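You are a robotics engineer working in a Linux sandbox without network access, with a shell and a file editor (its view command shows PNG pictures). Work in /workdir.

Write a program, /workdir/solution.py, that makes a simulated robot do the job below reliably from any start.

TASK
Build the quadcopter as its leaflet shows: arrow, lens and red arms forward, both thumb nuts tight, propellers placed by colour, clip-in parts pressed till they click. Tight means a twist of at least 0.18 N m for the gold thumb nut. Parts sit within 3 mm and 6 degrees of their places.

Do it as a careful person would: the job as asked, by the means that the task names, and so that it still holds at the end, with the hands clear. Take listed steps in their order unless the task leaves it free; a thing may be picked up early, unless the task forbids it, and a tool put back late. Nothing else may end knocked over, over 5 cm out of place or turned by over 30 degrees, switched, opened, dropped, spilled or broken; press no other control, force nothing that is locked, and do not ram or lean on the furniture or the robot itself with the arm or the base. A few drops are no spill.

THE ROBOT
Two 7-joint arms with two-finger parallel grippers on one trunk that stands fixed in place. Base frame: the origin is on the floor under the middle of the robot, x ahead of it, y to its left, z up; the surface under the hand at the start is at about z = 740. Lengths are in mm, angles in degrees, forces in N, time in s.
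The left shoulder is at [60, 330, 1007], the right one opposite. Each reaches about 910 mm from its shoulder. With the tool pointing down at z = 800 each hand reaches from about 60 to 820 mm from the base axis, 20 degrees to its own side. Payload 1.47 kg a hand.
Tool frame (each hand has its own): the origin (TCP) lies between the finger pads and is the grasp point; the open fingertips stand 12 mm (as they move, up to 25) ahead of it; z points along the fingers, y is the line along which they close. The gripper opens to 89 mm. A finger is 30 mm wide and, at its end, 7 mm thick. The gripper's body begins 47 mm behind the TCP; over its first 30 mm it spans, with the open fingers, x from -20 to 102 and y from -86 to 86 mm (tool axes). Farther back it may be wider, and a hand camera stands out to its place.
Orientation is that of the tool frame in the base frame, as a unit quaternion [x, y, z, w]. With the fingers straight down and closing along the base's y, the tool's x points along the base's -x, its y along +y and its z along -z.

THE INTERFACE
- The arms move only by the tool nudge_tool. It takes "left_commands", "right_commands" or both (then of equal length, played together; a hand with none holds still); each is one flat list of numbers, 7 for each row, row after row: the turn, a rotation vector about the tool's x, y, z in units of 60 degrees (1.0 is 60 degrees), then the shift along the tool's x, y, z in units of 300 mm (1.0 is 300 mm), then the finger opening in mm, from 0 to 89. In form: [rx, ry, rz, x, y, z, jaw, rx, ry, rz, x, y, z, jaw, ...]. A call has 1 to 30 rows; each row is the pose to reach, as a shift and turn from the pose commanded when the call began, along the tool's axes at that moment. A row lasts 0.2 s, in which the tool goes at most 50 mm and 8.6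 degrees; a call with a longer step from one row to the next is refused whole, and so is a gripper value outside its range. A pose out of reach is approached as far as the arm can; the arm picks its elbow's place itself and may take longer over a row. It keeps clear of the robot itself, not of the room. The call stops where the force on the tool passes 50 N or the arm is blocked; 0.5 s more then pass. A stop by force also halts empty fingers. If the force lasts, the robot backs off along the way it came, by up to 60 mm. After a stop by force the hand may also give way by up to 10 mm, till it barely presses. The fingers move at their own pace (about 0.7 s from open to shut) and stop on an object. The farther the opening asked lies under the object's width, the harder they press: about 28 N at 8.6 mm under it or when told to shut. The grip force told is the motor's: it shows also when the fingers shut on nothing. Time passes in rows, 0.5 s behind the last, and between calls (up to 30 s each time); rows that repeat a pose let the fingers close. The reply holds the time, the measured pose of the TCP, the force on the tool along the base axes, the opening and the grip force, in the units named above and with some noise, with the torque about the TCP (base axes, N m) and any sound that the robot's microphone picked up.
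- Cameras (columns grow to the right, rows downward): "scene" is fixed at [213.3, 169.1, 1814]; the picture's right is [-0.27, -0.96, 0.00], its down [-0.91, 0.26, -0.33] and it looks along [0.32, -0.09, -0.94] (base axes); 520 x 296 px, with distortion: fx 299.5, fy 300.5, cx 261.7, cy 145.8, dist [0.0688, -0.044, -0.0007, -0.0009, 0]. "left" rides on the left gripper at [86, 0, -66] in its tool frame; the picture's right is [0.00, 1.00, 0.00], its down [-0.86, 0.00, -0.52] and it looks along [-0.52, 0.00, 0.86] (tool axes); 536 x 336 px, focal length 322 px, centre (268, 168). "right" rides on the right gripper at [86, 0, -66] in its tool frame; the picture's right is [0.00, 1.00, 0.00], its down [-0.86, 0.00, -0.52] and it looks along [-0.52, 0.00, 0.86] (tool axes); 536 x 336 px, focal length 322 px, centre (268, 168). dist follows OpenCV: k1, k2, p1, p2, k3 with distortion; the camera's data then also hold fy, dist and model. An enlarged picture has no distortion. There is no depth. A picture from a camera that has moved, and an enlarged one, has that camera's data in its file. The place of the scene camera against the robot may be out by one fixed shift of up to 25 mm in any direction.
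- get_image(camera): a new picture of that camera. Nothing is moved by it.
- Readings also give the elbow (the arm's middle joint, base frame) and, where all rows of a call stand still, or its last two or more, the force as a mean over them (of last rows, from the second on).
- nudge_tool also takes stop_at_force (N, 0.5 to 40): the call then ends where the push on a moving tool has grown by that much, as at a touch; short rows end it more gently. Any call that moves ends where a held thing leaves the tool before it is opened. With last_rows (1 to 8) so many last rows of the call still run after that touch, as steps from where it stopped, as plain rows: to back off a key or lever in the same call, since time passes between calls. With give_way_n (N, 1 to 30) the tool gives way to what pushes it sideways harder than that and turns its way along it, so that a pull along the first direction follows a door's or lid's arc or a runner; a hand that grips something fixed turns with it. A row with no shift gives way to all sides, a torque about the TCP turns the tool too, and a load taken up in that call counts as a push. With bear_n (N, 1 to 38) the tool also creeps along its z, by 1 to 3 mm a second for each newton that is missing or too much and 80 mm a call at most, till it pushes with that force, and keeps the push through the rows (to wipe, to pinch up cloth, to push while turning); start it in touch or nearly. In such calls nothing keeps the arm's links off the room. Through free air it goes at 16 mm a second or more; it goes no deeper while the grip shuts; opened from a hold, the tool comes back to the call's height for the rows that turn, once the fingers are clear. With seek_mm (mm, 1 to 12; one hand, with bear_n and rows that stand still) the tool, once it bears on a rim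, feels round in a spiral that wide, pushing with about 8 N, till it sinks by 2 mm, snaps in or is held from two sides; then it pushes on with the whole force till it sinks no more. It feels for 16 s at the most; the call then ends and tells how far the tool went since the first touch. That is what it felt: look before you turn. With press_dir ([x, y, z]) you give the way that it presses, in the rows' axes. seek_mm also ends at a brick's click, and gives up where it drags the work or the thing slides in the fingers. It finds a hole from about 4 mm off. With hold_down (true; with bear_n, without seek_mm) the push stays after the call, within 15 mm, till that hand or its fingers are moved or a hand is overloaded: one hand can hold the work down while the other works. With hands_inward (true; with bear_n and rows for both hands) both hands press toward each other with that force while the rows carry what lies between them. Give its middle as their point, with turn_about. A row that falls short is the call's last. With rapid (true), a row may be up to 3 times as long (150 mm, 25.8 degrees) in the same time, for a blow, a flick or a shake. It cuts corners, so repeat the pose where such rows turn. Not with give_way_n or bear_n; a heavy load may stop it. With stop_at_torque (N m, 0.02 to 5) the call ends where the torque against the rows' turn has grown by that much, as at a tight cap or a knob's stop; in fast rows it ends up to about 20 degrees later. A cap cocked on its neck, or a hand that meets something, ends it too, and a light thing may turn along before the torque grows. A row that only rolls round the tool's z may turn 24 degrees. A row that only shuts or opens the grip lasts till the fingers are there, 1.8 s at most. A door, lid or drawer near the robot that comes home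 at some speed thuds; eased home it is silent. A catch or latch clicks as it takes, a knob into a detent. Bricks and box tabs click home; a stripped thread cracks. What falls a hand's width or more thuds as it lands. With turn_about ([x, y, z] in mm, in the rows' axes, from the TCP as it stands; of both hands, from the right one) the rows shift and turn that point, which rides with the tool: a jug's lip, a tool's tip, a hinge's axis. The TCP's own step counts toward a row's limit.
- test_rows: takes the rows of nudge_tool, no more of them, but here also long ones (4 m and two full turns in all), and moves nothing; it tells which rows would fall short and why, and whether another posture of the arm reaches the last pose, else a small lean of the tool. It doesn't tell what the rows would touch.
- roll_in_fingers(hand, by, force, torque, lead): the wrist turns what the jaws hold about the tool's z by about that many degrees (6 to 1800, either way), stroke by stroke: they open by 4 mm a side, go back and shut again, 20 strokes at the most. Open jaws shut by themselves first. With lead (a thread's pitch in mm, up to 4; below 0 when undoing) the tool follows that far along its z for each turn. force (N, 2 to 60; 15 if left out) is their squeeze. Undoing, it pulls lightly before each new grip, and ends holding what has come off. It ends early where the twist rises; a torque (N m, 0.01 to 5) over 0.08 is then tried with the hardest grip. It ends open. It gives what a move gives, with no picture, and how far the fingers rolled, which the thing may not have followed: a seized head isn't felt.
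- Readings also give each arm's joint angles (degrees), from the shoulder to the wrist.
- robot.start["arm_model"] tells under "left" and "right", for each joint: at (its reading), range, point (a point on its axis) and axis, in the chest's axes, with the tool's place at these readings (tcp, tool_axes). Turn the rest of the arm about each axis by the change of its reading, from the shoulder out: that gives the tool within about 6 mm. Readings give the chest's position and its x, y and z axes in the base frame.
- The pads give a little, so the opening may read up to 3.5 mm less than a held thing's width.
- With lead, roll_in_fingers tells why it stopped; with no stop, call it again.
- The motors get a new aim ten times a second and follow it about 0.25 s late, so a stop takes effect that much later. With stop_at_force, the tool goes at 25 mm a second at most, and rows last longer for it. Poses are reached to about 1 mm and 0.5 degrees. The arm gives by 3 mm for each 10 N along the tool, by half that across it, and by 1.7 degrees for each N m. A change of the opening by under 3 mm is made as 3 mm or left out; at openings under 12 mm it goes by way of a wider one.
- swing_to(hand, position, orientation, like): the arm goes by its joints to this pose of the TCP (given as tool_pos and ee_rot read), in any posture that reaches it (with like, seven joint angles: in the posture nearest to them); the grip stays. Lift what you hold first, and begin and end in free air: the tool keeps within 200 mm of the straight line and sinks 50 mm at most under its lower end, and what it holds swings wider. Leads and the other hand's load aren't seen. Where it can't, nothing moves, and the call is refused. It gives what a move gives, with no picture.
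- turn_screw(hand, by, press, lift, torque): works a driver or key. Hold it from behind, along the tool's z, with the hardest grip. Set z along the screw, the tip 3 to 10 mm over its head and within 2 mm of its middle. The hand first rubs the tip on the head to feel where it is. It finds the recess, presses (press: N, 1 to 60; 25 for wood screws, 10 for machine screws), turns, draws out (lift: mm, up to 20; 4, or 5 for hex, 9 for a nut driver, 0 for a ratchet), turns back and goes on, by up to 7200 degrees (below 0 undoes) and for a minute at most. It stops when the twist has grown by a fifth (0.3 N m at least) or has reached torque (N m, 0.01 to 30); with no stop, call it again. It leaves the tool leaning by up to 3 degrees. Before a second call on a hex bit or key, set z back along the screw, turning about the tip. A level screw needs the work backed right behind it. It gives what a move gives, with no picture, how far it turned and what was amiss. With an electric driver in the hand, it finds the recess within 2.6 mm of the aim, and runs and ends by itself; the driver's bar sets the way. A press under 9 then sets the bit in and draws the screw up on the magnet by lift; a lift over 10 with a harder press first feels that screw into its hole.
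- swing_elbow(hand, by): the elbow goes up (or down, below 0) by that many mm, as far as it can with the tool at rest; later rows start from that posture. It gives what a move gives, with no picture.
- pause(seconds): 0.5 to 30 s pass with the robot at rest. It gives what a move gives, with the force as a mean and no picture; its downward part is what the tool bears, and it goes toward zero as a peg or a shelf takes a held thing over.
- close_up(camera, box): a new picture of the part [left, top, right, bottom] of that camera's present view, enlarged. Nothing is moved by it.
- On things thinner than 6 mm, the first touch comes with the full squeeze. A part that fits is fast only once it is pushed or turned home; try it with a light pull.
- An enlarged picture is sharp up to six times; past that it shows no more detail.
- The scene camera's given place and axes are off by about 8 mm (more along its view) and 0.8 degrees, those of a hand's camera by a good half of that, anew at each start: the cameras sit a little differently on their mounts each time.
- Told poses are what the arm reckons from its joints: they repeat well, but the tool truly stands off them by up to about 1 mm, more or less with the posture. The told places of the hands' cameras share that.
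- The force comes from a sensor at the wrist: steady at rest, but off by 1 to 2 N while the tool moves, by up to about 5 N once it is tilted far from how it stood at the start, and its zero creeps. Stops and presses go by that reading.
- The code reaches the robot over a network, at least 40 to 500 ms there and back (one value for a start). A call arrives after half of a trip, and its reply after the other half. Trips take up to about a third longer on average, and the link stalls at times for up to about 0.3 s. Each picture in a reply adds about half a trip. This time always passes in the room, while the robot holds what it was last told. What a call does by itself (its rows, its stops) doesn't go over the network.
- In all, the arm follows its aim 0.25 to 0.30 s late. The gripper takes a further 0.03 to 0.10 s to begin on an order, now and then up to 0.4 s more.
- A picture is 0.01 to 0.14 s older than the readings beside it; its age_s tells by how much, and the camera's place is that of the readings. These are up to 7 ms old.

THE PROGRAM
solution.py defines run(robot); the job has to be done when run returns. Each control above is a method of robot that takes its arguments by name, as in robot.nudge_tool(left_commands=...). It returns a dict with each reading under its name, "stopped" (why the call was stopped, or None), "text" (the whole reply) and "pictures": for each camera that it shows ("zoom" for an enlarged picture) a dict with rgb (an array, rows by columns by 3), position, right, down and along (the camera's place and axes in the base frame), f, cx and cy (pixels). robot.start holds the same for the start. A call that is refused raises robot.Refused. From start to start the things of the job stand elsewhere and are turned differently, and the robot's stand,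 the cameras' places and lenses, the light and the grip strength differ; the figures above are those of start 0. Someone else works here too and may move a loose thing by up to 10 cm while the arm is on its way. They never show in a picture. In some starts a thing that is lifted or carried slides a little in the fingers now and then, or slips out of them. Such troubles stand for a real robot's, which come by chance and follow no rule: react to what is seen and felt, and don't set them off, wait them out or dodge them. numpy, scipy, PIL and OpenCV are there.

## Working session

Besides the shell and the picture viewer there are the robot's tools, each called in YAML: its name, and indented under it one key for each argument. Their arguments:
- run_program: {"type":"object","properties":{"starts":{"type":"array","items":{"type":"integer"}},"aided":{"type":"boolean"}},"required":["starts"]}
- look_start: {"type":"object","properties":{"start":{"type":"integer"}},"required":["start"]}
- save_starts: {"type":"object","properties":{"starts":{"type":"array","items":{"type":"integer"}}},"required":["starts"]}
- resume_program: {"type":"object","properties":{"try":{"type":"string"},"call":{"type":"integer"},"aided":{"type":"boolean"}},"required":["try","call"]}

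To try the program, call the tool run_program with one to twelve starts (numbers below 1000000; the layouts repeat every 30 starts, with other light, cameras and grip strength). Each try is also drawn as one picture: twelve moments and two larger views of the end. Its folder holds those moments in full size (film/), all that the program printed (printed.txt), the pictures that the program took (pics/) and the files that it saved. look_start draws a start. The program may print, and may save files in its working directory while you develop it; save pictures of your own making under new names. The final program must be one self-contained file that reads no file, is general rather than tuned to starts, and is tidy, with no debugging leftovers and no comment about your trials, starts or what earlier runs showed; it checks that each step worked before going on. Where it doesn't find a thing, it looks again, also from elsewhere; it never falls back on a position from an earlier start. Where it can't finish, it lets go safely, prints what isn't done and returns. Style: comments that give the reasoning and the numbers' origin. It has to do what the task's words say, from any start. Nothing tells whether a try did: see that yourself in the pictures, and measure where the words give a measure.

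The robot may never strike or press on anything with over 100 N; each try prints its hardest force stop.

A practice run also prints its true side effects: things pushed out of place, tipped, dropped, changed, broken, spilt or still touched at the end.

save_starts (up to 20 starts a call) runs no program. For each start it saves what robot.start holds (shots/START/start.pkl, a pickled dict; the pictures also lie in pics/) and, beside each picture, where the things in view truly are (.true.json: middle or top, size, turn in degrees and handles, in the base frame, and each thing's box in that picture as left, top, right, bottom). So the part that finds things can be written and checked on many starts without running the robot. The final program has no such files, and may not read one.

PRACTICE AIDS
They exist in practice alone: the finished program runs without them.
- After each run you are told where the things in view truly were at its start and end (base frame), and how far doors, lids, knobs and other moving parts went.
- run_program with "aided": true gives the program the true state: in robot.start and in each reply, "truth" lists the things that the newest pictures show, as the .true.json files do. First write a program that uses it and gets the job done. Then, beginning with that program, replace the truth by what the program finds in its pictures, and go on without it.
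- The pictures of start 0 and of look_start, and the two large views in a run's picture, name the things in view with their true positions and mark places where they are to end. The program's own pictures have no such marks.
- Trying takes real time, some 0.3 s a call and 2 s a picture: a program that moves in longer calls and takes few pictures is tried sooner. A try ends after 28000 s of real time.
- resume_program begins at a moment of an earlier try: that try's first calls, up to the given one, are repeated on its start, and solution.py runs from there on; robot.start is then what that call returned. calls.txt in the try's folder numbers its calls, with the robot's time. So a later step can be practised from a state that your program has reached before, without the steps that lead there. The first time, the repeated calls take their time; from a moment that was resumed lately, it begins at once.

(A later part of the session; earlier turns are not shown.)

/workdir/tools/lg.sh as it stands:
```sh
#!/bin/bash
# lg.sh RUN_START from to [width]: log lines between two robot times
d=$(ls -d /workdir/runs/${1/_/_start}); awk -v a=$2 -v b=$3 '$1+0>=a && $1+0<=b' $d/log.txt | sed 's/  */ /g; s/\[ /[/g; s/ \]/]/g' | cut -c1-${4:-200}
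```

View /workdir/view/m.png

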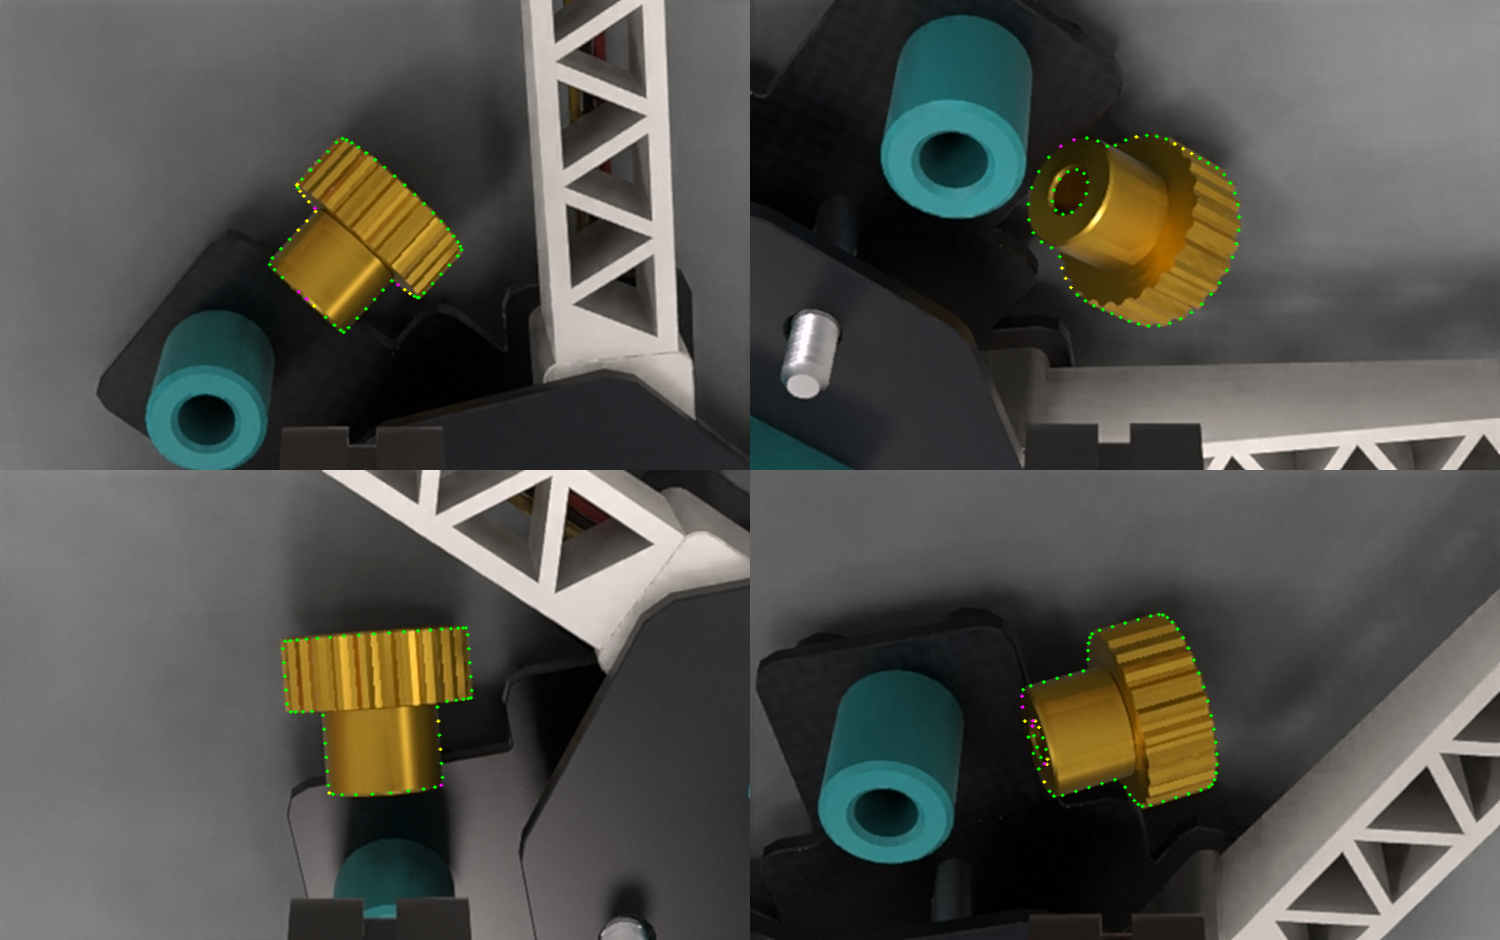

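```bash
cd /workdir; F='stock\|fit \(red\|white\|orange\|green\|battery\)'; echo 208; bash tools/lg.sh 032_208 915 1135 190 | grep -v "$F" | head -75
```

```text
208
 924 fit GPS mast [91, 92] 0.88/399 d[-1.1 -1.9 0.1] r[0. 0.5 6.1] 
 924 recognise GPS mast ('0.88/399', '[367.8 -335. 762.3] y-36 t89')
 924 take(Pick(left w44 mid[0. 0. 76.3] lean59 inpart30 roll-79 spare8 cost3.3), [2]) #409
 924 grip(Pick(left w44 mid[0. 0. 76.3] lean59 inpart30 roll-79 spare8 cost3.3), [2]) #409
 931 fit GPS mast [93] 0.85/180 d[0.3 0.2 0.5] r[0.2 -0.2 0.5] 
 931 fit GPS mast [91, 92, 93] 0.82/543 d[-0.3 -0. -0.4] r[-0.1 0. 1.6] 
 939 fit GPS mast [94] 0.96/182 d[-0. 0. 0.2] r[0.1 0.6 0.] 
 939 insert(left, GPS mast) #417
 944 fit GPS mast [95] 0.89/173 d[0.3 -0.1 0.1] r[-0. -0.3 -0.] 
 944 fit quad [95] 0.82/261 d[-1.3 0.1 -0.2] r[-0. 0. 0.6] 
 944 fit hub plate [95] 0.77/113 d[-0. -0. -0.] r[-0. -0. 0.] 
 955 #430 nudge_tool heard: snap F [-3.5 2.6 20.7] open 43.3
 955 PUSH 25.8:0 2.0:1 1.7:4 1.6:7 1.2:10 1.2:13 1.2:16 1.1:19 0.6:20 CLICK [-3.6 3. 20.5]
 959 mount(nose camera) #433
 959 locate(nose camera@[827. -412.1 738.9] y-85 t6, right) #433
 971 fit nose camera [96, 97] 0.82/214 d[-0.3 1.5 2.5] r[4.1 0.1 -0.5] 
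 971 recognise nose camera ('0.82/214', '[828.8 -411.7 741.2] y-86 t2')
 971 take(Pick(right w26 mid[0. 0. 21.] lean13 inpart15 roll11 spare8 cost1.6), [2]) #438
 971 grip(Pick(right w26 mid[0. 0. 21.] lean13 inpart15 roll11 spare8 cost1.6), [2]) #438
 976 fit nose camera [98] 0.79/96 d[0.3 0.4 0.2] r[-0.9 0.1 0.1] 
 976 fit nose camera [96, 97, 98] 0.78/290 d[-0. 0.2 -0.8] r[1.7 -0.4 0.] 
 983 fit nose camera [99] 1.00/84 d[0. 0.6 -0.4] r[0.5 -0.3 0.1] 
 983 insert(right, nose camera) #446
 988 fit nose camera [100] 0.91/59 d[-0.1 0.3 -0.] r[0.4 -0. 0.] 
 988 fit quad [100] 0.77/186 d[1. -0.1 0.] r[-0. -0. -0.7] 
 988 fit hub plate [100] 0.79/166 d[-0.1 -0. 0.] r[-0. -0. -0.] 
 995 PUSH 13.8:0 8.0:0 8.0:3 7.9:7 7.9:9 7.8:14 [-3.4 -3.6 13.7]
 997 fit nose camera [101] 0.82/51 d[-0.2 -0.1 -0.1] r[0. 0.4 -0.3] 
 997 fit quad [101] 0.90/196 d[0.4 0.3 0.] r[-0. 0. 0.1] 
 997 fit hub plate [101] 0.94/196 d[0. 0. 0.] r[-0. 0. 0.] 
1004 PUSH 14.5:0 8.4:2 8.3:2 8.3:5 8.2:10 8.2:11 [-2.2 -1.6 11.2]
1006 fit nose camera [102] 0.85/54 d[-0.1 -0.1 -0.1] r[0. 0.2 -0.2] 
1006 fit quad [102] 0.83/179 d[0.3 0.7 -0.3] r[-0. -0. -0.3] 
1006 fit hub plate [102] 0.85/179 d[0. -0. -0.] r[-0. -0. 0.] 
1012 PUSH 14.5:0 9.2:0 9.2:3 9.2:7 9.2:9 9.2:13 [-3.3 -3.4 13.3]
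1014 fit nose camera [103] 0.86/54 d[0.2 0. -0.2] r[-0. -0.2 0.1] 
1014 fit quad [103] 0.84/175 d[0.2 0.2 -0.2] r[-0. -0. 0.3] 
1014 fit hub plate [103] 0.88/177 d[0. -0. -0.] r[-0. -0. 0.] 
1022 PUSH 14.4:0 8.2:0 8.2:3 8.1:7 8.0:9 7.9:11 7.8:15 [-4.5 -3.4 15.1]
1024 fit nose camera [104] 0.92/58 d[-0.2 0.1 0.1] r[0.7 0.2 -0.1] 
1024 fit quad [104] 0.83/197 d[0.4 0.6 -0.3] r[-0. 0. -0.2] 
1024 fit hub plate [104] 0.85/183 d[-0. -0. -0.] r[-0. 0. 0.] 
1031 PUSH 13.4:0 9.3:1 9.2:5 9.1:7 9.2:9 9.2:13 [-1.6 -1.9 13.3]
1033 fit nose camera [105] 0.86/54 d[0.2 -0.1 -0.1] r[-0.2 -0.2 0.] 
1033 fit quad [105] 0.82/175 d[-0. -0.2 -0.3] r[-0. -0. -0.1] 
1033 fit hub plate [105] 0.84/174 d[-0. -0.1 -0.] r[-0.1 -0. 0.] 
1040 PUSH 14.2:0 9.0:0 9.0:3 8.9:8 8.9:9 8.9:13 [-3. -2.3 13.4]
1042 fit nose camera [106] 0.86/55 d[-0.2 -0.1 -0.1] r[-0.1 0.2 -0.1] 
1042 fit quad [106] 0.80/176 d[-0.4 -0.1 -0.1] r[-0. -0. -0.1] 
1042 fit hub plate [106] 0.85/176 d[-0. -0. -0.] r[-0. -0. -0.] 
1048 PUSH 13.8:0 8.5:1 8.5:3 8.5:6 8.4:9 8.4:13 [-3.5 -2.9 13.2]
1051 fit nose camera [107] 0.91/57 d[0.1 -0.2 -0.2] r[-0. -0.2 -0.1] 
1051 fit quad [107] 0.77/164 d[0.1 0.1 -0.] r[-0. 0. 0.1] 
1051 fit hub plate [107] 0.80/162 d[0. -0. -0.] r[-0. 0. 0.] 
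1057 PUSH 14.2:0 8.3:0 8.3:3 8.2:7 8.2:9 8.1:13 [-3.3 -2.3 12.9]
1059 fit nose camera [108] 0.86/56 d[-0. -0.1 -0.1] r[-0.1 0. -0.1] 
1059 fit quad [108] 0.80/170 d[-0. -0.1 -0.2] r[-0. -0. -0.] 
1059 fit hub plate [108] 0.82/171 d[0. -0. -0.] r[-0. -0. 0.] 
1066 PUSH 14.5:0 8.4:1 8.3:2 8.3:8 8.2:9 8.2:14 [-2.9 -3.1 13.9]
1068 fit nose camera [109] 0.83/52 d[-0. -0. -0.1] r[0.1 0. -0.1] 
1068 fit quad [109] 0.80/176 d[-0.1 0.1 -0.2] r[-0. -0. -0.1] 
1068 fit hub plate [109] 0.82/175 d[-0. -0. -0.] r[-0. -0. -0.] 
1075 PUSH 13.5:0 8.6:1 8.6:3 8.6:6 8.5:9 8.5:13 [-2.8 -2.3 13.2]
1077 fit nose camera [110] 0.78/50 d[0. -0.1 -0.2] r[0.1 -0.1 -0.] 
1077 fit quad [110] 0.84/181 d[0.3 0.1 -0.3] r[-0. -0. 0.2] 
1077 fit hub plate [110] 0.87/180 d[0. -0. -0.] r[-0. -0. 0.] 
1084 PUSH 13.8:0 8.1:1 8.1:3 8.1:8 8.1:9 8.1:13 [-3. -3.2 13.2]
1084 TROUBLE the nose camera didn't go onto its seat in insert 
1084 empty_hands() #547
1086 put_down(right, [385. -280. 740.3] y-90 t0) #548
1096 look_again() #553
1114 fit quad [114, 115] 0.59/1131 d[0.1 0.5 0.7] r[0.1 -0.1 0.1] 
1114 fit nose camera [115, 114] 0.90/209 d[0.5 0.3 1.6] r[0. -1.4 0.] 
1114 mount(nose camera) #568
1114 locate(nose camera@[385.2 -280.4 739.3] y-90 t0, right) #568
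```

```bash
cd /workdir; F='stock\|fit \(red\|white\|orange\|battery\)'; echo 209; bash tools/lg.sh 032_209 1095 1135 230 | grep -v "$F" | head -24; echo 213;  bash tools/lg.sh 032_213 125 215 200 | grep -v "$F" | grep -v "fit \(green\|top\|thumb\|nose\|GPS\|flight\)" | head -40
```

```text
209
1099 fit green propeller [120] 0.94/239 d[-0.1 0.2 -0.3] r[1.3 -0. 0.2] 
1099 fit green propeller [118, 119, 120] 0.95/805 d[-0. 0.2 0.] r[-0.5 -0.1 -0.3] 
1106 fit green propeller [121] 0.94/36 d[-0.2 0.3 0.6] r[-1.8 -1. 0.4] 
1106 hand_over(right, rear right propeller) #550
1106 meeting -> (0.0, , [450. -220. 999.8] y-174 t44) 
1109 fit green propeller [122] 0.82/32 d[-0.2 0.4 0.3] r[-0.5 -0.3 0.4] 
1114 fit green propeller [123] 0.55/143 d[0.3 1.2 0.] r[0.5 -2.8 1.7] 
1122 TROUBLE the green propeller has turned over between the fingers in hand_over 
1122 empty_hands() #562
1122 put_down(left, [350. 320. 741.7] y180 t0) #562
1128 #565 nudge_tool stopped in row 9 (left hand): the force on the tool passed its limit at 50 N (the readings are from after the stop); the commanded pose is now the measured one F [1.6 0.1 -0.4] open 16.1
1131 look_again() #567
213
 126 settle_hub() #60
 126 site() -> [400. 40. 739.2] y0 t0 
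 126 take(Pick(right w80 mid[0. 0. 10.3] lean0 inpart0 roll35 spare8 cost1.7), [0]) #60
 126 grip(Pick(right w80 mid[0. 0. 10.3] lean0 inpart0 roll35 spare8 cost1.7), [0]) #60
 132 fit hub plate [29] 0.77/616 d[0.5 0.7 -0.] r[0. -0.1 -0.3] 
 141 fit hub plate [30] 0.94/372 d[0.5 -0. -0.2] r[0.3 0.2 0.1] 
 141 put_down(right, [400. 40. 739.2] y0 t0) #68
 144 #69 swing_to heard: thud | stopped (right hand): the held thing left the tool; the commanded pose is now the measured one F [-1.6 0. -1.] open 17.9
 144 TROUBLE the hub plate has turned over between the fingers in put_down 
 144 empty_hands() #69
 144 put_down(right, [347.5 -380. 739.2] y-90 t0) #69
 147 TROUBLE the hub plate slipped out of the fingers in put_down 
 147 empty_hands() #70
 147 look_again() #70
 172 settle_hub() #84
 172 site() -> [400. 40. 739.2] y0 t0 
 172 take(Pick(right w80 mid[0. 0. 10.3] lean1 inpart0 roll29 spare8 cost1.8), [0]) #84
 172 grip(Pick(right w80 mid[0. 0. 10.3] lean1 inpart0 roll29 spare8 cost1.8), [0]) #84
 180 fit hub plate [37] 0.79/636 d[0. 0.3 -0.2] r[-0.2 0.7 -0.4] 
 187 TROUBLE the fingers didn't close on the hub plate as they should in grip 
 187 empty_hands() #90
 188 look_again() #91
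 211 fit quad [41, 40, 38] 0.73/2464 d[-0.3 -0.3 -0.1] r[0.1 0.1 0.3] 
 211 settle_hub() #105
 211 site() -> [400. 40. 739.2] y0 t0 
 211 take(Pick(left w80 mid[0. 0. 10.3] lean0 inpart0 roll-82 spare8 cost1.8), [0]) #105
 211 grip(Pick(left w80 mid[0. 0. 10.3] lean0 inpart0 roll-82 spare8 cost1.8), [0]) #105
```

```bash
cd /workdir; sed -n 550,569p runs/032_start209/calls.txt | cut -c1-260; sed -n 86,92p runs/032_start213/calls.txt | cut -c1-200; cat src/d_motion.py | sed -n 95,200p; python3 tools/vf.py 032_208 100:nose 100:quad 110:nose 99
```

```text
550 1106.1 s close_up
551 1108.6 s swing_to
552 1108.7 s close_up
553 1111.1 s swing_to
554 1112.3 s nudge_tool
555 1113.7 s nudge_tool
556 1113.7 s get_image
557 1115.6 s nudge_tool
558 1116.6 s nudge_tool
559 1117.6 s nudge_tool
560 1119.0 s nudge_tool
561 1119.9 s nudge_tool
562 1122.3 s swing_to
563 1124.2 s swing_to
564 1125.2 s nudge_tool
565 1128.5 s nudge_tool
566 1129.4 s nudge_tool
567 1130.8 s nudge_tool
568 1131.8 s nudge_tool
569 1133.3 s swing_to
86 179.8 s nudge_tool
87 180.0 s get_image
88 184.0 s nudge_tool
89 185.0 s nudge_tool
90 186.6 s nudge_tool
91 187.8 s nudge_tool
92 190.5 s swing_to
        # The readings of the TCP stand off the told place of the camera by a fixed shift.
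        self.bias = np.array(start["pictures"][name]["position"]) - (self.tool @ LENS)[:3, 3]
        self.note(start)
        self.jaw, self.load, self.parked = 89.0, None, False

    def note(self, reply):
        turned = Rotation.from_quat(reply[self.name + "_ee_rot"]).as_matrix()
        self.tool = pose(np.array(reply[self.name + "_tool_pos"]) + self.bias, turned)
        self.force = np.array(reply[self.name + "_ft_force"])
        self.opening = reply[self.name + "_opening"]
        self.joints = np.array(reply[self.name + "_joint angles"])

    def line(self, A, B, mm=48.0, degrees=8.3):
        """Poses from A to B. The wrist rolls the way that doesn't pass its end stop."""
        lean = [twist(swing(-Z, T[:3, 2]))[:3] for T in (A, B)]
        spin = wrap(yaw_of(B) - yaw_of(A))
        if abs(spin) > 25:
            spin = self.roll(B) - self.roll(A) + wrap(self.arm.bearing(B) - self.arm.bearing(A))
        count = int(max(norm(B[:3, 3] - A[:3, 3]) / mm, np.hypot(spin, np.degrees(norm(lean[1] - lean[0]))) / degrees)) + 1
        while True:
            poses = [untwist(np.r_[lean[0] + (lean[1] - lean[0]) * s, A[:3, 3] + (B[:3, 3] - A[:3, 3]) * s])
                     @ turn(Z, yaw_of(A) + spin * s) @ DOWN for s in np.linspace(0, 1, count + 1)]
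            if all(gap(a, b)[1] <= degrees for a, b in zip(poses, poses[1:])):
                return poses[1:]
            count += 1

    def rows(self, poses, jaw=None):
        steps = [twist(inv(self.tool) @ T) for T in poses]
        return [float(x) for v in steps for x in (*np.degrees(v[:3]) / 60, *v[3:] / 300, self.jaw if jaw is None else jaw)]

    def nudge(self, poses, **options):
        return self.rig.call("nudge_tool", **{self.name + "_commands": self.rows(poses)}, **options)

    def follow(self, goals, mm=48.0, **options):
        """Goes through the goals in straight lines; ends early where the robot stops a call."""
        poses = [T for A, B in zip([self.tool] + goals, goals) for T in self.line(A, B, mm)]
        while True:
            # A call's rows are counted from its first pose, so it can't hold half a turn.
            count = next((i for i, T in enumerate(poses[:30]) if gap(self.tool, T)[1] > 165), 30)
            reply, poses = self.nudge(poses[:count], **options), poses[count:]
            if reply["stopped"] or not poses:
                return reply

    def swing_to(self, T, joints):
        quaternion = Rotation.from_matrix(T[:3, :3]).as_quat()
        return self.rig.call("swing_to", hand=self.name, position=(T[:3, 3] - self.bias).tolist(),
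                             orientation=quaternion.tolist(), like=joints.tolist())

    def set_jaw(self, jaw):
        self.jaw = float(np.clip(jaw, 0, 89))
        return self.nudge([self.tool])

    def picture(self, points=None, margin=10):
        """A picture, enlarged round these points if they leave room for that."""
        size = self.rig.size
        box = None
        if points is not None:
            local = carry(inv(self.tool @ LENS @ self.correction), points)
            pixels = local[:, :2] / local[:, 2:] * self.rig.focal[self.name] + size / 2
            pad = margin * self.rig.focal[self.name] / local[:, 2].min()
            low, high = np.maximum(pixels.min(0) - pad, 0), np.minimum(pixels.max(0) + pad, size)
            half = max(((high - low) / size).max(), 1 / 5) * size / 2
            middle = np.clip((low + high) / 2, half, size - half)
            if half[0] < 0.45 * size[0]:
                box = [int(v) for v in (*(middle - half), *(middle + half))]
        if box:
            data = self.rig.call("close_up", camera=self.name, box=box)["pictures"]["zoom"]
        else:
            data = self.rig.call("get_image", camera=self.name)["pictures"][self.name]
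        picture = Picture(data, self.correction, self.grey)
        picture.hands = [(fingers(round(self.opening)), picture.tool)]
        return picture


def viewpoint(target, distance, yaw, pitch):
    """The tool pose whose camera faces the target from that far, pitch degrees off straight down."""
    along = carry(turn(Z, yaw) @ turn(Y, pitch), -Z)
    T = turn(Z, yaw) @ turn(Y, pitch - angle_between(LENS[:3, 2], Z)) @ DOWN
    return pose(np.asarray(target) - along * distance - carry(T, LENS[:3, 3])) @ T


class Rig:
    """The robot with its two hands."""

    def __init__(self, robot):
        self.robot, self.time = robot, 0.0
        self.clicks = 0  # how many clips hold: one snaps as it takes, and pops if it comes out again
        pictures = robot.start["pictures"]
        self.size = np.array(pictures["left"]["rgb"].shape[1::-1])
        self.focal = {name: pictures[name]["f"] for name in ("left", "right")}
        self.hands = self.left, self.right = Hand(self, "left"), Hand(self, "right")

    def other(self, hand):
        return self.right if hand is self.left else self.left

    def call(self, control, **arguments):
        reply = getattr(self.robot, control)(**arguments)
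        for line in reply["text"].splitlines():
            if line.startswith("heard"):
                self.clicks += line.count("snap") - line.count("pop")
        if "left_tool_pos" in reply:
            self.time = reply["time"]
            for hand in self.hands:
                hand.note(reply)
        return reply
```

View /workdir/view/m.png

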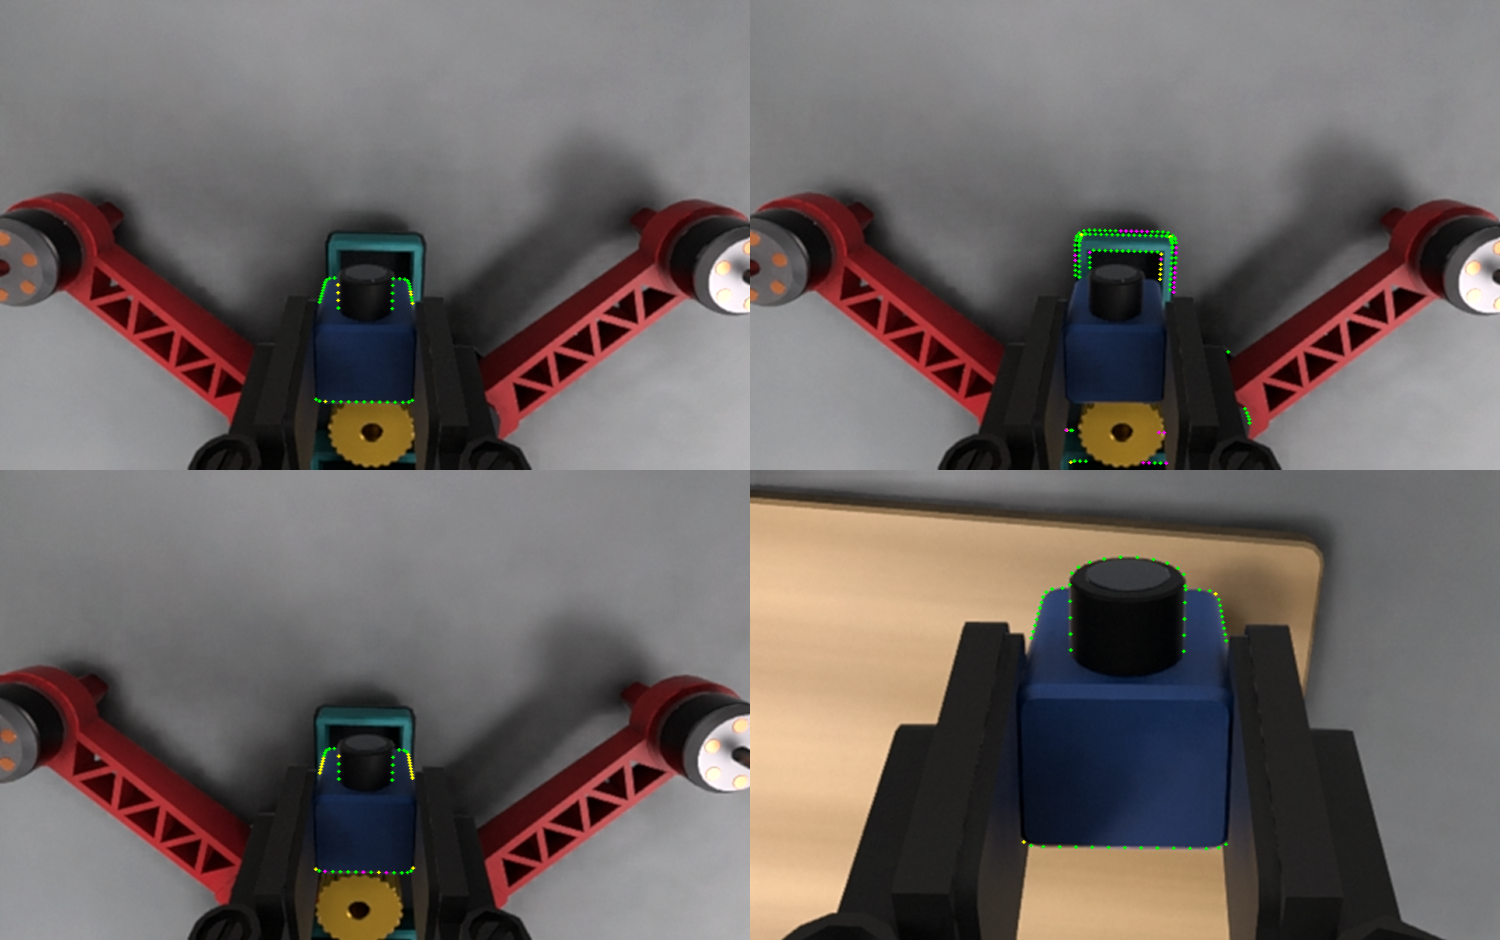

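```bash
cd /workdir; for r in runs/03[0-2]_*; do awk -v r=${r#runs/} '/insert\(.*nose camera/{f=1} /mount\(/{f=0} /take\(/{t=$0} f&&/PUSH/{n++; match(t,/(left|right) w[0-9]+/); a=substr(t,RSTART,RLENGTH); match(t,/inpart[0-9]+/); if(n<4||$0~/CLICK/) print r, a, substr(t,RSTART,RLENGTH), substr($0,index($0,"PUSH"))}' $r/log.txt; done | cut -c1-220
```

```text
030_start190 left w26 inpart0 PUSH 14.4:0 2.0:0 1.8:3 1.7:5 1.6:6 1.5:10 1.4:12 1.3:15 0.5:16 CLICK [-3.4  4.5 15.8]
030_start193 right w26 inpart8 PUSH 13.8:0 9.8:1 9.7:2 5.9:0 2.2:1 2.1:4 2.0:6 2.0:8 1.9:13 1.8:15 0.7:17 CLICK [-3.9 -3.5 16.9]
030_start195 right w26 inpart0 PUSH 14.9:0 8.9:0 8.5:2 8.5:4 8.4:8 8.4:9 8.2:11  [-2.1 -3.9 11.2]
030_start195 right w26 inpart0 PUSH 14.7:0 9.5:0 9.4:2 9.4:5 9.4:7 9.3:9 9.0:10 8.9:13  [-0.6 -2.4 13.2]
030_start195 right w26 inpart0 PUSH 14.6:0 7.6:0 6.6:-0 0.4:1 0.3:3 0.2:5 0.2:6 0.1:9 -0.0:11 -0.1:14 -0.2:15 -1.0:17 CLICK [-3.6 -6.  16.9]
030_start197 right w26 inpart0 PUSH 14.7:0 1.7:0 1.5:2 1.4:5 1.3:6 1.0:10 1.0:12 0.9:14 -0.1:15 CLICK [-3.3 -4.9 15.1]
030_start199 right w26 inpart0 PUSH 14.6:0 9.3:0 9.2:5 9.1:7 9.0:10 8.9:14  [-4.4 -2.5 14. ]
030_start199 right w26 inpart0 PUSH 15.3:0 9.7:1 9.7:3 6.4:0 2.1:1 2.0:2 1.6:8 1.7:11 1.6:12 0.8:15 CLICK [-3.5 -0.8 15.4]
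030_start200 right w26 inpart0 PUSH 14.3:0 1.2:1 1.1:3 1.0:5 1.0:7 0.9:11 0.8:13 0.8:16 -0.4:16 CLICK [-3.1 -4.3 15.7]
030_start201 right w26 inpart0 PUSH 13.7:0 8.6:-0 7.2:-0 1.3:1 1.1:3 1.0:5 0.9:6 0.8:9 0.6:11 0.5:15 -0.5:15 CLICK [-3.8 -4.5 15.4]
031_start182 left w26 inpart0 PUSH 13.8:0 2.1:1 1.9:3 1.8:6 1.8:7 1.7:10 1.6:12 1.5:16 1.5:17 0.5:17 CLICK [-2.5  4.6 16.7]
031_start206 right w26 inpart0 PUSH 14.7:0 0.8:1 0.6:5 0.5:6 0.4:8 0.3:11 0.3:13 0.3:14 -0.7:16 CLICK [-3.2 -4.2 15.9]
031_start207 right w26 inpart8 PUSH 14.1:0 12.0:0 12.0:5 11.9:7 11.9:9 11.9:11  [-1.5 -1.3 11.2]
031_start207 right w26 inpart8 PUSH 14.3:0 3.6:0 3.5:3 3.4:6 3.3:9 3.3:10 3.2:14 3.2:15 3.1:17 2.4:19 CLICK [-4.3 -4.7 18.7]
032_start208 right w26 inpart15 PUSH 13.8:0 8.0:0 8.0:3 7.9:7 7.9:9 7.8:14  [-3.4 -3.6 13.7]
032_start208 right w26 inpart15 PUSH 14.5:0 8.4:2 8.3:2 8.3:5 8.2:10 8.2:11  [-2.2 -1.6 11.2]
032_start208 right w26 inpart15 PUSH 14.5:0 9.2:0 9.2:3 9.2:7 9.2:9 9.2:13  [-3.3 -3.4 13.3]
032_start208 right w26 inpart0 PUSH 14.6:0 8.4:0 7.3:-0 1.7:1 1.5:4 1.4:6 1.3:8 1.2:13 0.2:13 CLICK [-3.5 -2.5 13.1]
032_start209 right w26 inpart0 PUSH 14.1:0 10.4:1 10.4:3 10.3:7 10.3:8 10.3:12  [-1.9 -2.8 12.2]
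032_start209 right w26 inpart0 PUSH 14.0:0 2.0:1 1.8:3 1.6:6 1.6:9 1.5:12 1.4:15 0.5:18 CLICK [-5.2 -3.2 17.6]
032_start212 right w26 inpart0 PUSH 14.6:0 8.9:1 8.9:3 8.8:8 8.7:10 2.4:-0 1.5:1 1.3:4 1.2:7 1.2:9 1.0:13 0.2:15 CLICK [-3.7 -1.9 15.1]
032_start213 right w26 inpart0 PUSH 14.7:0 11.0:1 10.9:3 10.9:6 6.0:0 3.4:-0 2.9:1 2.7:4 2.6:6 2.6:7 2.4:10 2.4:12 2.3:14 1.5:16 CLICK [-3.7 -2.9 15.8]
032_start214 right w26 inpart0 PUSH 14.1:0 9.3:1 9.3:2 9.2:8 9.2:11  [-4.1 -2.2 11.2]
032_start214 right w26 inpart0 PUSH 14.0:0 1.8:1 1.6:5 1.4:7 1.3:10 1.1:15 0.2:17 CLICK [-4.2 -2.2 16.7]
032_start215 left w26 inpart0 PUSH 15.4:0 9.3:1 9.3:3 9.2:7 9.1:10 9.0:14  [-2.9  4.  13.6]
032_start215 left w26 inpart0 PUSH 13.7:0 9.4:1 9.3:3 6.4:-0 1.9:1 1.8:3 1.6:7 1.5:9 1.4:13 0.4:13 CLICK [-3.3  0.6 13.2]
032_start216 right w26 inpart0 PUSH 15.2:0 9.3:0 9.2:3 9.1:7 6.2:0 2.0:1 1.8:4 1.8:7 1.8:8 1.7:12 1.6:14 0.6:16 CLICK [-4.9 -1.8 16.2]
```

```bash
cd /workdir; bash tools/lg.sh 032_214 900 1110 170 | grep -v "stock\|fit \(orange\|green\|battery\|nose\|GPS\)" | head -70; for r in runs/032*; do echo $r; grep -h "ARMS\|ANGLE" $r/log.txt | sed 's/array//g' | cut -c1-130; done
```

```text
 902 fit quad [83, 84] 0.67/1583 d[-0.4 0.5 1.1] r[0.1 -0.1 0.] 
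 902 fit red arm [83, 84] 0.85/661 d[-0.6 -1. 0.2] r[-0. -0.1 -1.2] 
 902 fit red arm [83, 84] 0.78/528 d[-1. -1.4 0.2] r[0.1 -0.2 -1.3] 
 902 fit white arm [83, 84] 0.86/664 d[-0.8 0. 0.2] r[0. -0.1 0.2] 
 902 fit white arm [83, 84] 0.78/572 d[-0.8 0.8 0.1] r[-0. -0.1 0.5] 
 902 ARMS [array([-0.7, -2.1, 0.2]), array([-1. , -2.5, 0.3]), array([-0.8, 0.2, 0.3]), array([-0.8, 1.3, 0.1])]
 902 on_beam(red arm@[271.9 -167.6 740.8] y-136 t0) -> (Pick(right w18 mid[16. 0. 27.] lean8 inpart8 roll6 spare8 cost1.4), Pick(left w38 mid[0. -84. 10.3] lean30 inpart3
 907 grip(Pick(left w38 mid[0. -84. 10.3] lean30 inpart30 roll-53 spare6 cost-1.9), [0]) #334
 912 fit hub plate [85] 0.36/83 d[0.4 1.5 -0.1] r[-0.3 0.1 0.2] 
 916 grip(Pick(right w18 mid[16. 0. 27.] lean7 inpart8 roll7 spare8 cost1.4), [0]) #339
 920 fit red arm [86] 0.93/291 d[-0.7 -1.4 -1.3] r[0.2 -0. -0.3] 
 925 ANGLE 1.5454671250332663 [-1.4 -0.4 0.9]
 926 fit quad [87] 0.90/152 d[-1.6 -1.3 0.] r[0.1 -0. 0.2] 
 926 ANGLE 1.0648982006292445 [-2.8 -0.2 0.1]
 928 fit quad [88] 0.88/150 d[-0.6 -0.1 -0.] r[0.1 0. 0.3] 
 928 ANGLE 0.525241574686277 [-0.7 0.2 0.]
 930 fit quad [89] 0.89/153 d[-0.5 0.2 -0.1] r[0.1 0. 0.4] 
 930 ANGLE 0.5111024268552081 [0.4 2.1 0.]
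 931 fit quad [90] 0.90/154 d[0.2 -0. -0.1] r[0.1 0. 0.1] 
 931 ANGLE 0.33227853566413595 [0.6 1.1 0.]
 931 empty_hands() #353
 944 on_beam(red arm@[415.6 -166.4 739.5] y-45 t0) -> (Pick(right w18 mid[16. 0. 27.] lean0 inpart0 roll-67 spare8 cost-0.6), Pick(left w38 mid[0. -84. 10.3] lean15 inpar
 948 grip(Pick(left w38 mid[0. -84. 10.3] lean15 inpart15 roll-44 spare6 cost-1.7), [0]) #362
 953 fit hub plate [91] 0.03/4 d[0.2 0.1 -0.] r[0. 0. 0.1] 
 953 TROUBLE the hub plate no longer lies as it did in grip 
 953 empty_hands() #365
 956 look_again() #367
 981 fit quad [95, 96] 0.76/1238 d[2.7 -1.4 0.6] r[0. 0.2 1.3] 
 981 straighten(2) #381
 992 fit quad [98, 99] 0.65/1491 d[-0.1 -0.1 1.4] r[-0. -0.1 0.4] 
 992 fit red arm [98, 99] 0.83/650 d[-0.6 -1.2 0.2] r[-0. -0.1 -1.4] 
 992 fit red arm [98, 99] 0.79/487 d[-0.1 -0.1 0.] r[0.1 -0.1 -0.] 
 992 fit white arm [98, 99] 0.86/659 d[-0.1 -0.1 -0.2] r[-0. 0.1 -0.1] 
 992 fit white arm [98, 99] 0.77/581 d[0.1 -0.2 -0.] r[-0. -0. 0.] 
 992 ARMS [array([-0.6, -2.4, 0.3]), array([-1.1, -2.7, 0.4]), array([-0.9, 0. , 0.1]), array([-0.7, 1.1, 0.1])]
 992 on_beam(red arm@[275. -170. 741.] y-133 t0) -> (Pick(right w18 mid[16. 0. 27.] lean8 inpart8 roll10 spare8 cost1.4), Pick(left w38 mid[0. -84. 10.3] lean30 inpart30 
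 998 grip(Pick(left w38 mid[0. -84. 10.3] lean30 inpart30 roll-49 spare6 cost-1.9), [0]) #387
1002 fit hub plate [100] 0.37/86 d[0.6 1.5 -0.3] r[-0.2 0.1 0.2] 
1007 grip(Pick(right w18 mid[16. 0. 27.] lean7 inpart8 roll10 spare8 cost1.4), [0]) #392
1011 fit red arm [101] 0.93/293 d[-0.5 -0.9 -1.3] r[0.2 -0.1 -0.1] 
1016 ANGLE 1.4107286073816385 [-1.4 -1.4 0.1]
1017 fit quad [102] 0.89/151 d[-1.7 -1.1 -0.1] r[0.1 -0. 0.2] 
1017 ANGLE 0.8632892354508536 [-1.2 -0.9 0.1]
1019 fit quad [103] 0.89/151 d[-0.2 0.2 0.1] r[0.1 0. 0.4] 
1019 ANGLE 0.5970235293709378 [-1.1 1. 0.2]
1020 fit quad [104] 0.92/157 d[-0.4 -0.1 -0.2] r[0.1 0. 0.1] 
1020 ANGLE 0.3059868141597786 [0.9 -0.1 -0.2]
1020 empty_hands() #404
1033 on_beam(red arm@[417.6 -162.2 739.5] y-42 t0) -> (Pick(right w18 mid[16. 0. 27.] lean0 inpart0 roll-65 spare8 cost-0.6), Pick(left w38 mid[0. -84. 10.3] lean15 inpar
1037 grip(Pick(left w38 mid[0. -84. 10.3] lean15 inpart15 roll-40 spare6 cost-1.7), [0]) #413
1041 fit hub plate [105] 0.08/12 d[0.6 0.4 -0.1] r[-0. 0.1 0.2] 
1041 TROUBLE the hub plate no longer lies as it did in grip 
1041 empty_hands() #416
1044 look_again() #418
1066 fit quad [109, 110] 0.75/996 d[2.2 -1.9 0.8] r[0. 0.3 1.4] 
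1066 straighten(2) #432
1075 fit quad [112, 113] 0.69/1601 d[0.7 0.5 1.2] r[0.1 -0.1 0.1] 
1075 fit red arm [112, 113] 0.81/594 d[-0.5 -0.9 0.3] r[0. -0.2 -1.] 
1075 fit red arm [112, 113] 0.74/416 d[0.1 0.3 0.2] r[0. -0.1 -0.] 
1075 fit white arm [112, 113] 0.86/584 d[0.1 0.2 0.] r[0. -0. 0.2] 
1075 fit white arm [112, 113] 0.76/418 d[-0.3 0.1 0.] r[-0. -0. -0.1] 
1075 ARMS [array([-0.5, -1.8, 0.5]), array([-0.9, -2.4, 0.7]), array([-0.8, 0.3, 0.1]), array([-1. , 1.2, 0.2])]
1075 on_beam(red arm@[416.5 -159.1 740.9] y-41 t0) -> (Pick(right w18 mid[16. 0. 27.] lean0 inpart0 roll-64 spare8 cost-0.6), Pick(left w38 mid[0. -84. 10.3] lean15 inpar
1082 grip(Pick(left w38 mid[0. -84. 10.3] lean15 inpart15 roll-38 spare6 cost-2.3), [0]) #438
1086 fit hub plate [114] 0.92/125 d[0.6 1.8 -0.8] r[0.1 0.1 0.2] 
1092 grip(Pick(right w18 mid[16. 0. 27.] lean0 inpart0 roll-64 spare8 cost-0.6), [0]) #443
1095 fit red arm [115] 0.86/307 d[0.2 0.4 -1.] r[0.1 0.5 -0.2] 
1100 ANGLE 1.6784886857633927 [0.2 -0.1 0.3]
1102 fit quad [116] 0.64/104 d[-1.5 -0.9 -0.4] r[-0.1 0. -0.1] 
1102 ANGLE 0.48021862280404315 [-0.8 -0.9 0.1]
runs/032_start208
 825  ARMS [([1.5, 1. , 0.2]), ([-0.8,  1.2,  0.7]), ([-0.7, -0.6,  0.3]), ([-1.2, -1.7,  1. ])]
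1322  ARMS [([ 0.3, -0.3,  0.5]), ([-0.8,  1.6,  0.5]), ([0. , 0. , 0.1]), ([-0.4, -4. ,  0.7])]
1345  ANGLE 2.148976648653709 [-0.3 -0.5  0. ]
1346  ANGLE 0.4716753006211172 [ 0.2  0.8 -0.1]
1363  ARMS [([ 1. , -0.1,  0.7]), ([0.1, 1. , 1.3]), ([-0.8, -1. ,  0.3]), ([-0.4,  0.4,  0.8])]
runs/032_start209
 804  ARMS [([-1.1,  1.9,  0.3]), ([-1.3,  0.8,  0.5]), ([-1.2, -1.6,  0.2]), ([-0.9,  0.7,  0.5])]
1190  ARMS [([-0.5,  2.5,  0.2]), ([-1.3,  1.1,  0.8]), ([-0.2, -1.1,  0.1]), ([-0.2,  0.9, -0.1])]
runs/032_start211
runs/032_start212
 842  ARMS [([-0.2,  3. ,  0.1]), ([-0.7,  3. ,  0.5]), ([-0.3, -0.7,  0.3]), ([-0.9, -0.3,  0. ])]
 867  ANGLE -0.7930212032430628 [-0.5  0.7  0.6]
 868  ANGLE -0.6578710708058361 [-0.6 -0.6  1.1]
 869  ANGLE -0.32369916213981836 [-0.5 -1.5  0.5]
 901  ANGLE -1.0164583925862536 [-0.3 -0.5  0.9]
 902  ANGLE -2.118485618580114 [-0.2  0.3  0.9]
 903  ANGLE -1.5857535072340403 [0.3 0.9 1.1]
 904  ANGLE -0.7857210577691429 [-0.4  1.4  0.7]
 905  ANGLE -0.05758036604696352 [-0.9  1.4  0.9]
 924  ARMS [([-0.2,  2.7,  0.5]), ([-0.6, -0.9, -0.1]), ([-0.4, -0.9, -0.4]), ([-1. , -0.7,  0.2])]
 944  ANGLE -1.1419285009532159 [-0.6  0.3  0.9]
 945  ANGLE -0.8536420934464023 [-1.3 -2.   2.4]
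 946  ANGLE -0.6879410456859375 [-1.  -2.8  1.2]
 948  ANGLE -0.4248034863257398 [-1.9 -3.6  2.5]
 967  ARMS [([-0.1,  2.7,  0.5]), ([-0.6, -1. , -0.1]), ([-0.2, -0.9, -0.7]), ([-1. , -0.6,  0.3])]
 988  ANGLE -1.265148378729184 [-0.8 -0.1  1. ]
 989  ANGLE -0.7970187259186581 [ 0.4 -0.3  0.9]
 990  ANGLE -0.6131893475000276 [-1.8 -2.4  0.9]
 991  ANGLE -0.40455992209001734 [-1.7 -2.5  1.6]
1353  ARMS [([0.2, 2.5, 0.2]), ([-0.6, -0.6,  0.3]), ([ 0.8, -0.8, -0.5]), ([-0.7, -0.4,  0.2])]
runs/032_start213
 984  ARMS [([-0.9,  2.1,  0.1]), ([ 0.3,  0.8, -0. ]), ([ 0.2, -0.2, -0.2]), ([-0.8, -0.3,  0.3])]
1009  ANGLE -1.3152168320158082 [-0.5  1.  -0.5]
1010  ANGLE 0.08012750314394684 [-0.5  1.9  0.2]
1031  ARMS [([-0.4,  1.8, -0.1]), ([ 0.3,  1.1, -0. ]), ([-0.1,  0.1,  0. ]), ([-0.6,  0. , -0.3])]
1495  ARMS [([-0.8,  1.9,  0.4]), ([ 0.8,  1.5, -0.2]), ([ 0.2,  0.4, -0.5]), ([-0.5,  0.1, -0.1])]
runs/032_start214
 902  ARMS [([-0.7, -2.1,  0.2]), ([-1. , -2.5,  0.3]), ([-0.8,  0.2,  0.3]), ([-0.8,  1.3,  0.1])]
 925  ANGLE 1.5454671250332663 [-1.4 -0.4  0.9]
 926  ANGLE 1.0648982006292445 [-2.8 -0.2  0.1]
 928  ANGLE 0.525241574686277 [-0.7  0.2  0. ]
 930  ANGLE 0.5111024268552081 [0.4 2.1 0. ]
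 931  ANGLE 0.33227853566413595 [0.6 1.1 0. ]
 992  ARMS [([-0.6, -2.4,  0.3]), ([-1.1, -2.7,  0.4]), ([-0.9,  0. ,  0.1]), ([-0.7,  1.1,  0.1])]
1016  ANGLE 1.4107286073816385 [-1.4 -1.4  0.1]
1017  ANGLE 0.8632892354508536 [-1.2 -0.9  0.1]
1019  ANGLE 0.5970235293709378 [-1.1  1.   0.2]
1020  ANGLE 0.3059868141597786 [ 0.9 -0.1 -0.2]
1075  ARMS [([-0.5, -1.8,  0.5]), ([-0.9, -2.4,  0.7]), ([-0.8,  0.3,  0.1]), ([-1. ,  1.2,  0.2])]
1100  ANGLE 1.6784886857633927 [ 0.2 -0.1  0.3]
1102  ANGLE 0.48021862280404315 [-0.8 -0.9  0.1]
1123  ARMS [([-0.4, -1.5,  0.4]), ([-0.8, -1.7,  0.4]), ([-0.5,  0.6,  0.1]), ([-0.7,  1.6, -0.1])]
1571  ARMS [([-0.7, -2. ,  0.8]), ([-0.7, -1.8,  0.6]), ([-0.5, -0.8,  0.2]), ([-0.2,  0.5,  0.1])]
runs/032_start215
 940  ARMS [([-0.5, -1.4,  0.5]), ([-0.8, -1.2,  0.2]), ([-0.7,  2.2,  0.1]), ([-0.5,  5.1,  0.2])]
 964  ANGLE -1.2005839444991548 [0.2 0.1 0.9]
 965  ANGLE -1.2341006590437025 [ 1.1 -0.3  1.1]
 966  ANGLE -0.520310532484993 [-2.2 -0.8  1.4]
 968  ANGLE -0.03962172340589064 [0.  1.3 0.9]
1007  ANGLE -2.1781932070320367 [-0.6  0.1  1.6]
1029  ARMS [([-0.6, -1.4,  0.8]), ([-0.8, -1. ,  0.2]), ([-0.6, -0.1, -0.1]), ([-0.9,  2. , -0.1])]
1055  ANGLE -0.6747785878129179 [-0.9  0.   1.6]
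1076  ARMS [([-0.7, -1.3,  1. ]), ([-0.9, -1.1,  0.4]), ([-0.9, -0.1,  0.1]), ([-1.3,  0.9,  0. ])]
1492  ARMS [([-0.8, -1.3,  1.1]), ([-0.6, -0.9,  0.1]), ([-0.3,  0.1, -0.2]), ([-1.2,  1.2, -0.2])]
runs/032_start216
 920  ARMS [([-0.7,  1.5,  0.3]), ([-0.8, -0.5,  0.5]), ([-0.4, -0.7,  0.4]), ([-0.5,  2.3, -0.5])]
 946  ANGLE -1.4009857774955075 [ 0.1 -1.   0.1]
 947  ANGLE -1.2614376204601243 [ 1.2 -2.1  0.1]
 948  ANGLE -0.21798129307462272 [ 2.  -2.2  0.1]
 968  ARMS [([-0.7,  1.4,  0.5]), ([-1. , -0.5,  0.7]), ([-0.7, -0.7,  0.7]), ([-0.6,  1. , -0.4])]
1324  ARMS [([-0.6,  1.7,  0.8]), ([-0.5, -0.6,  0.4]), ([-0.1, -0.8, -0.1]), ([-0.1,  0.7, -0.2])]
```

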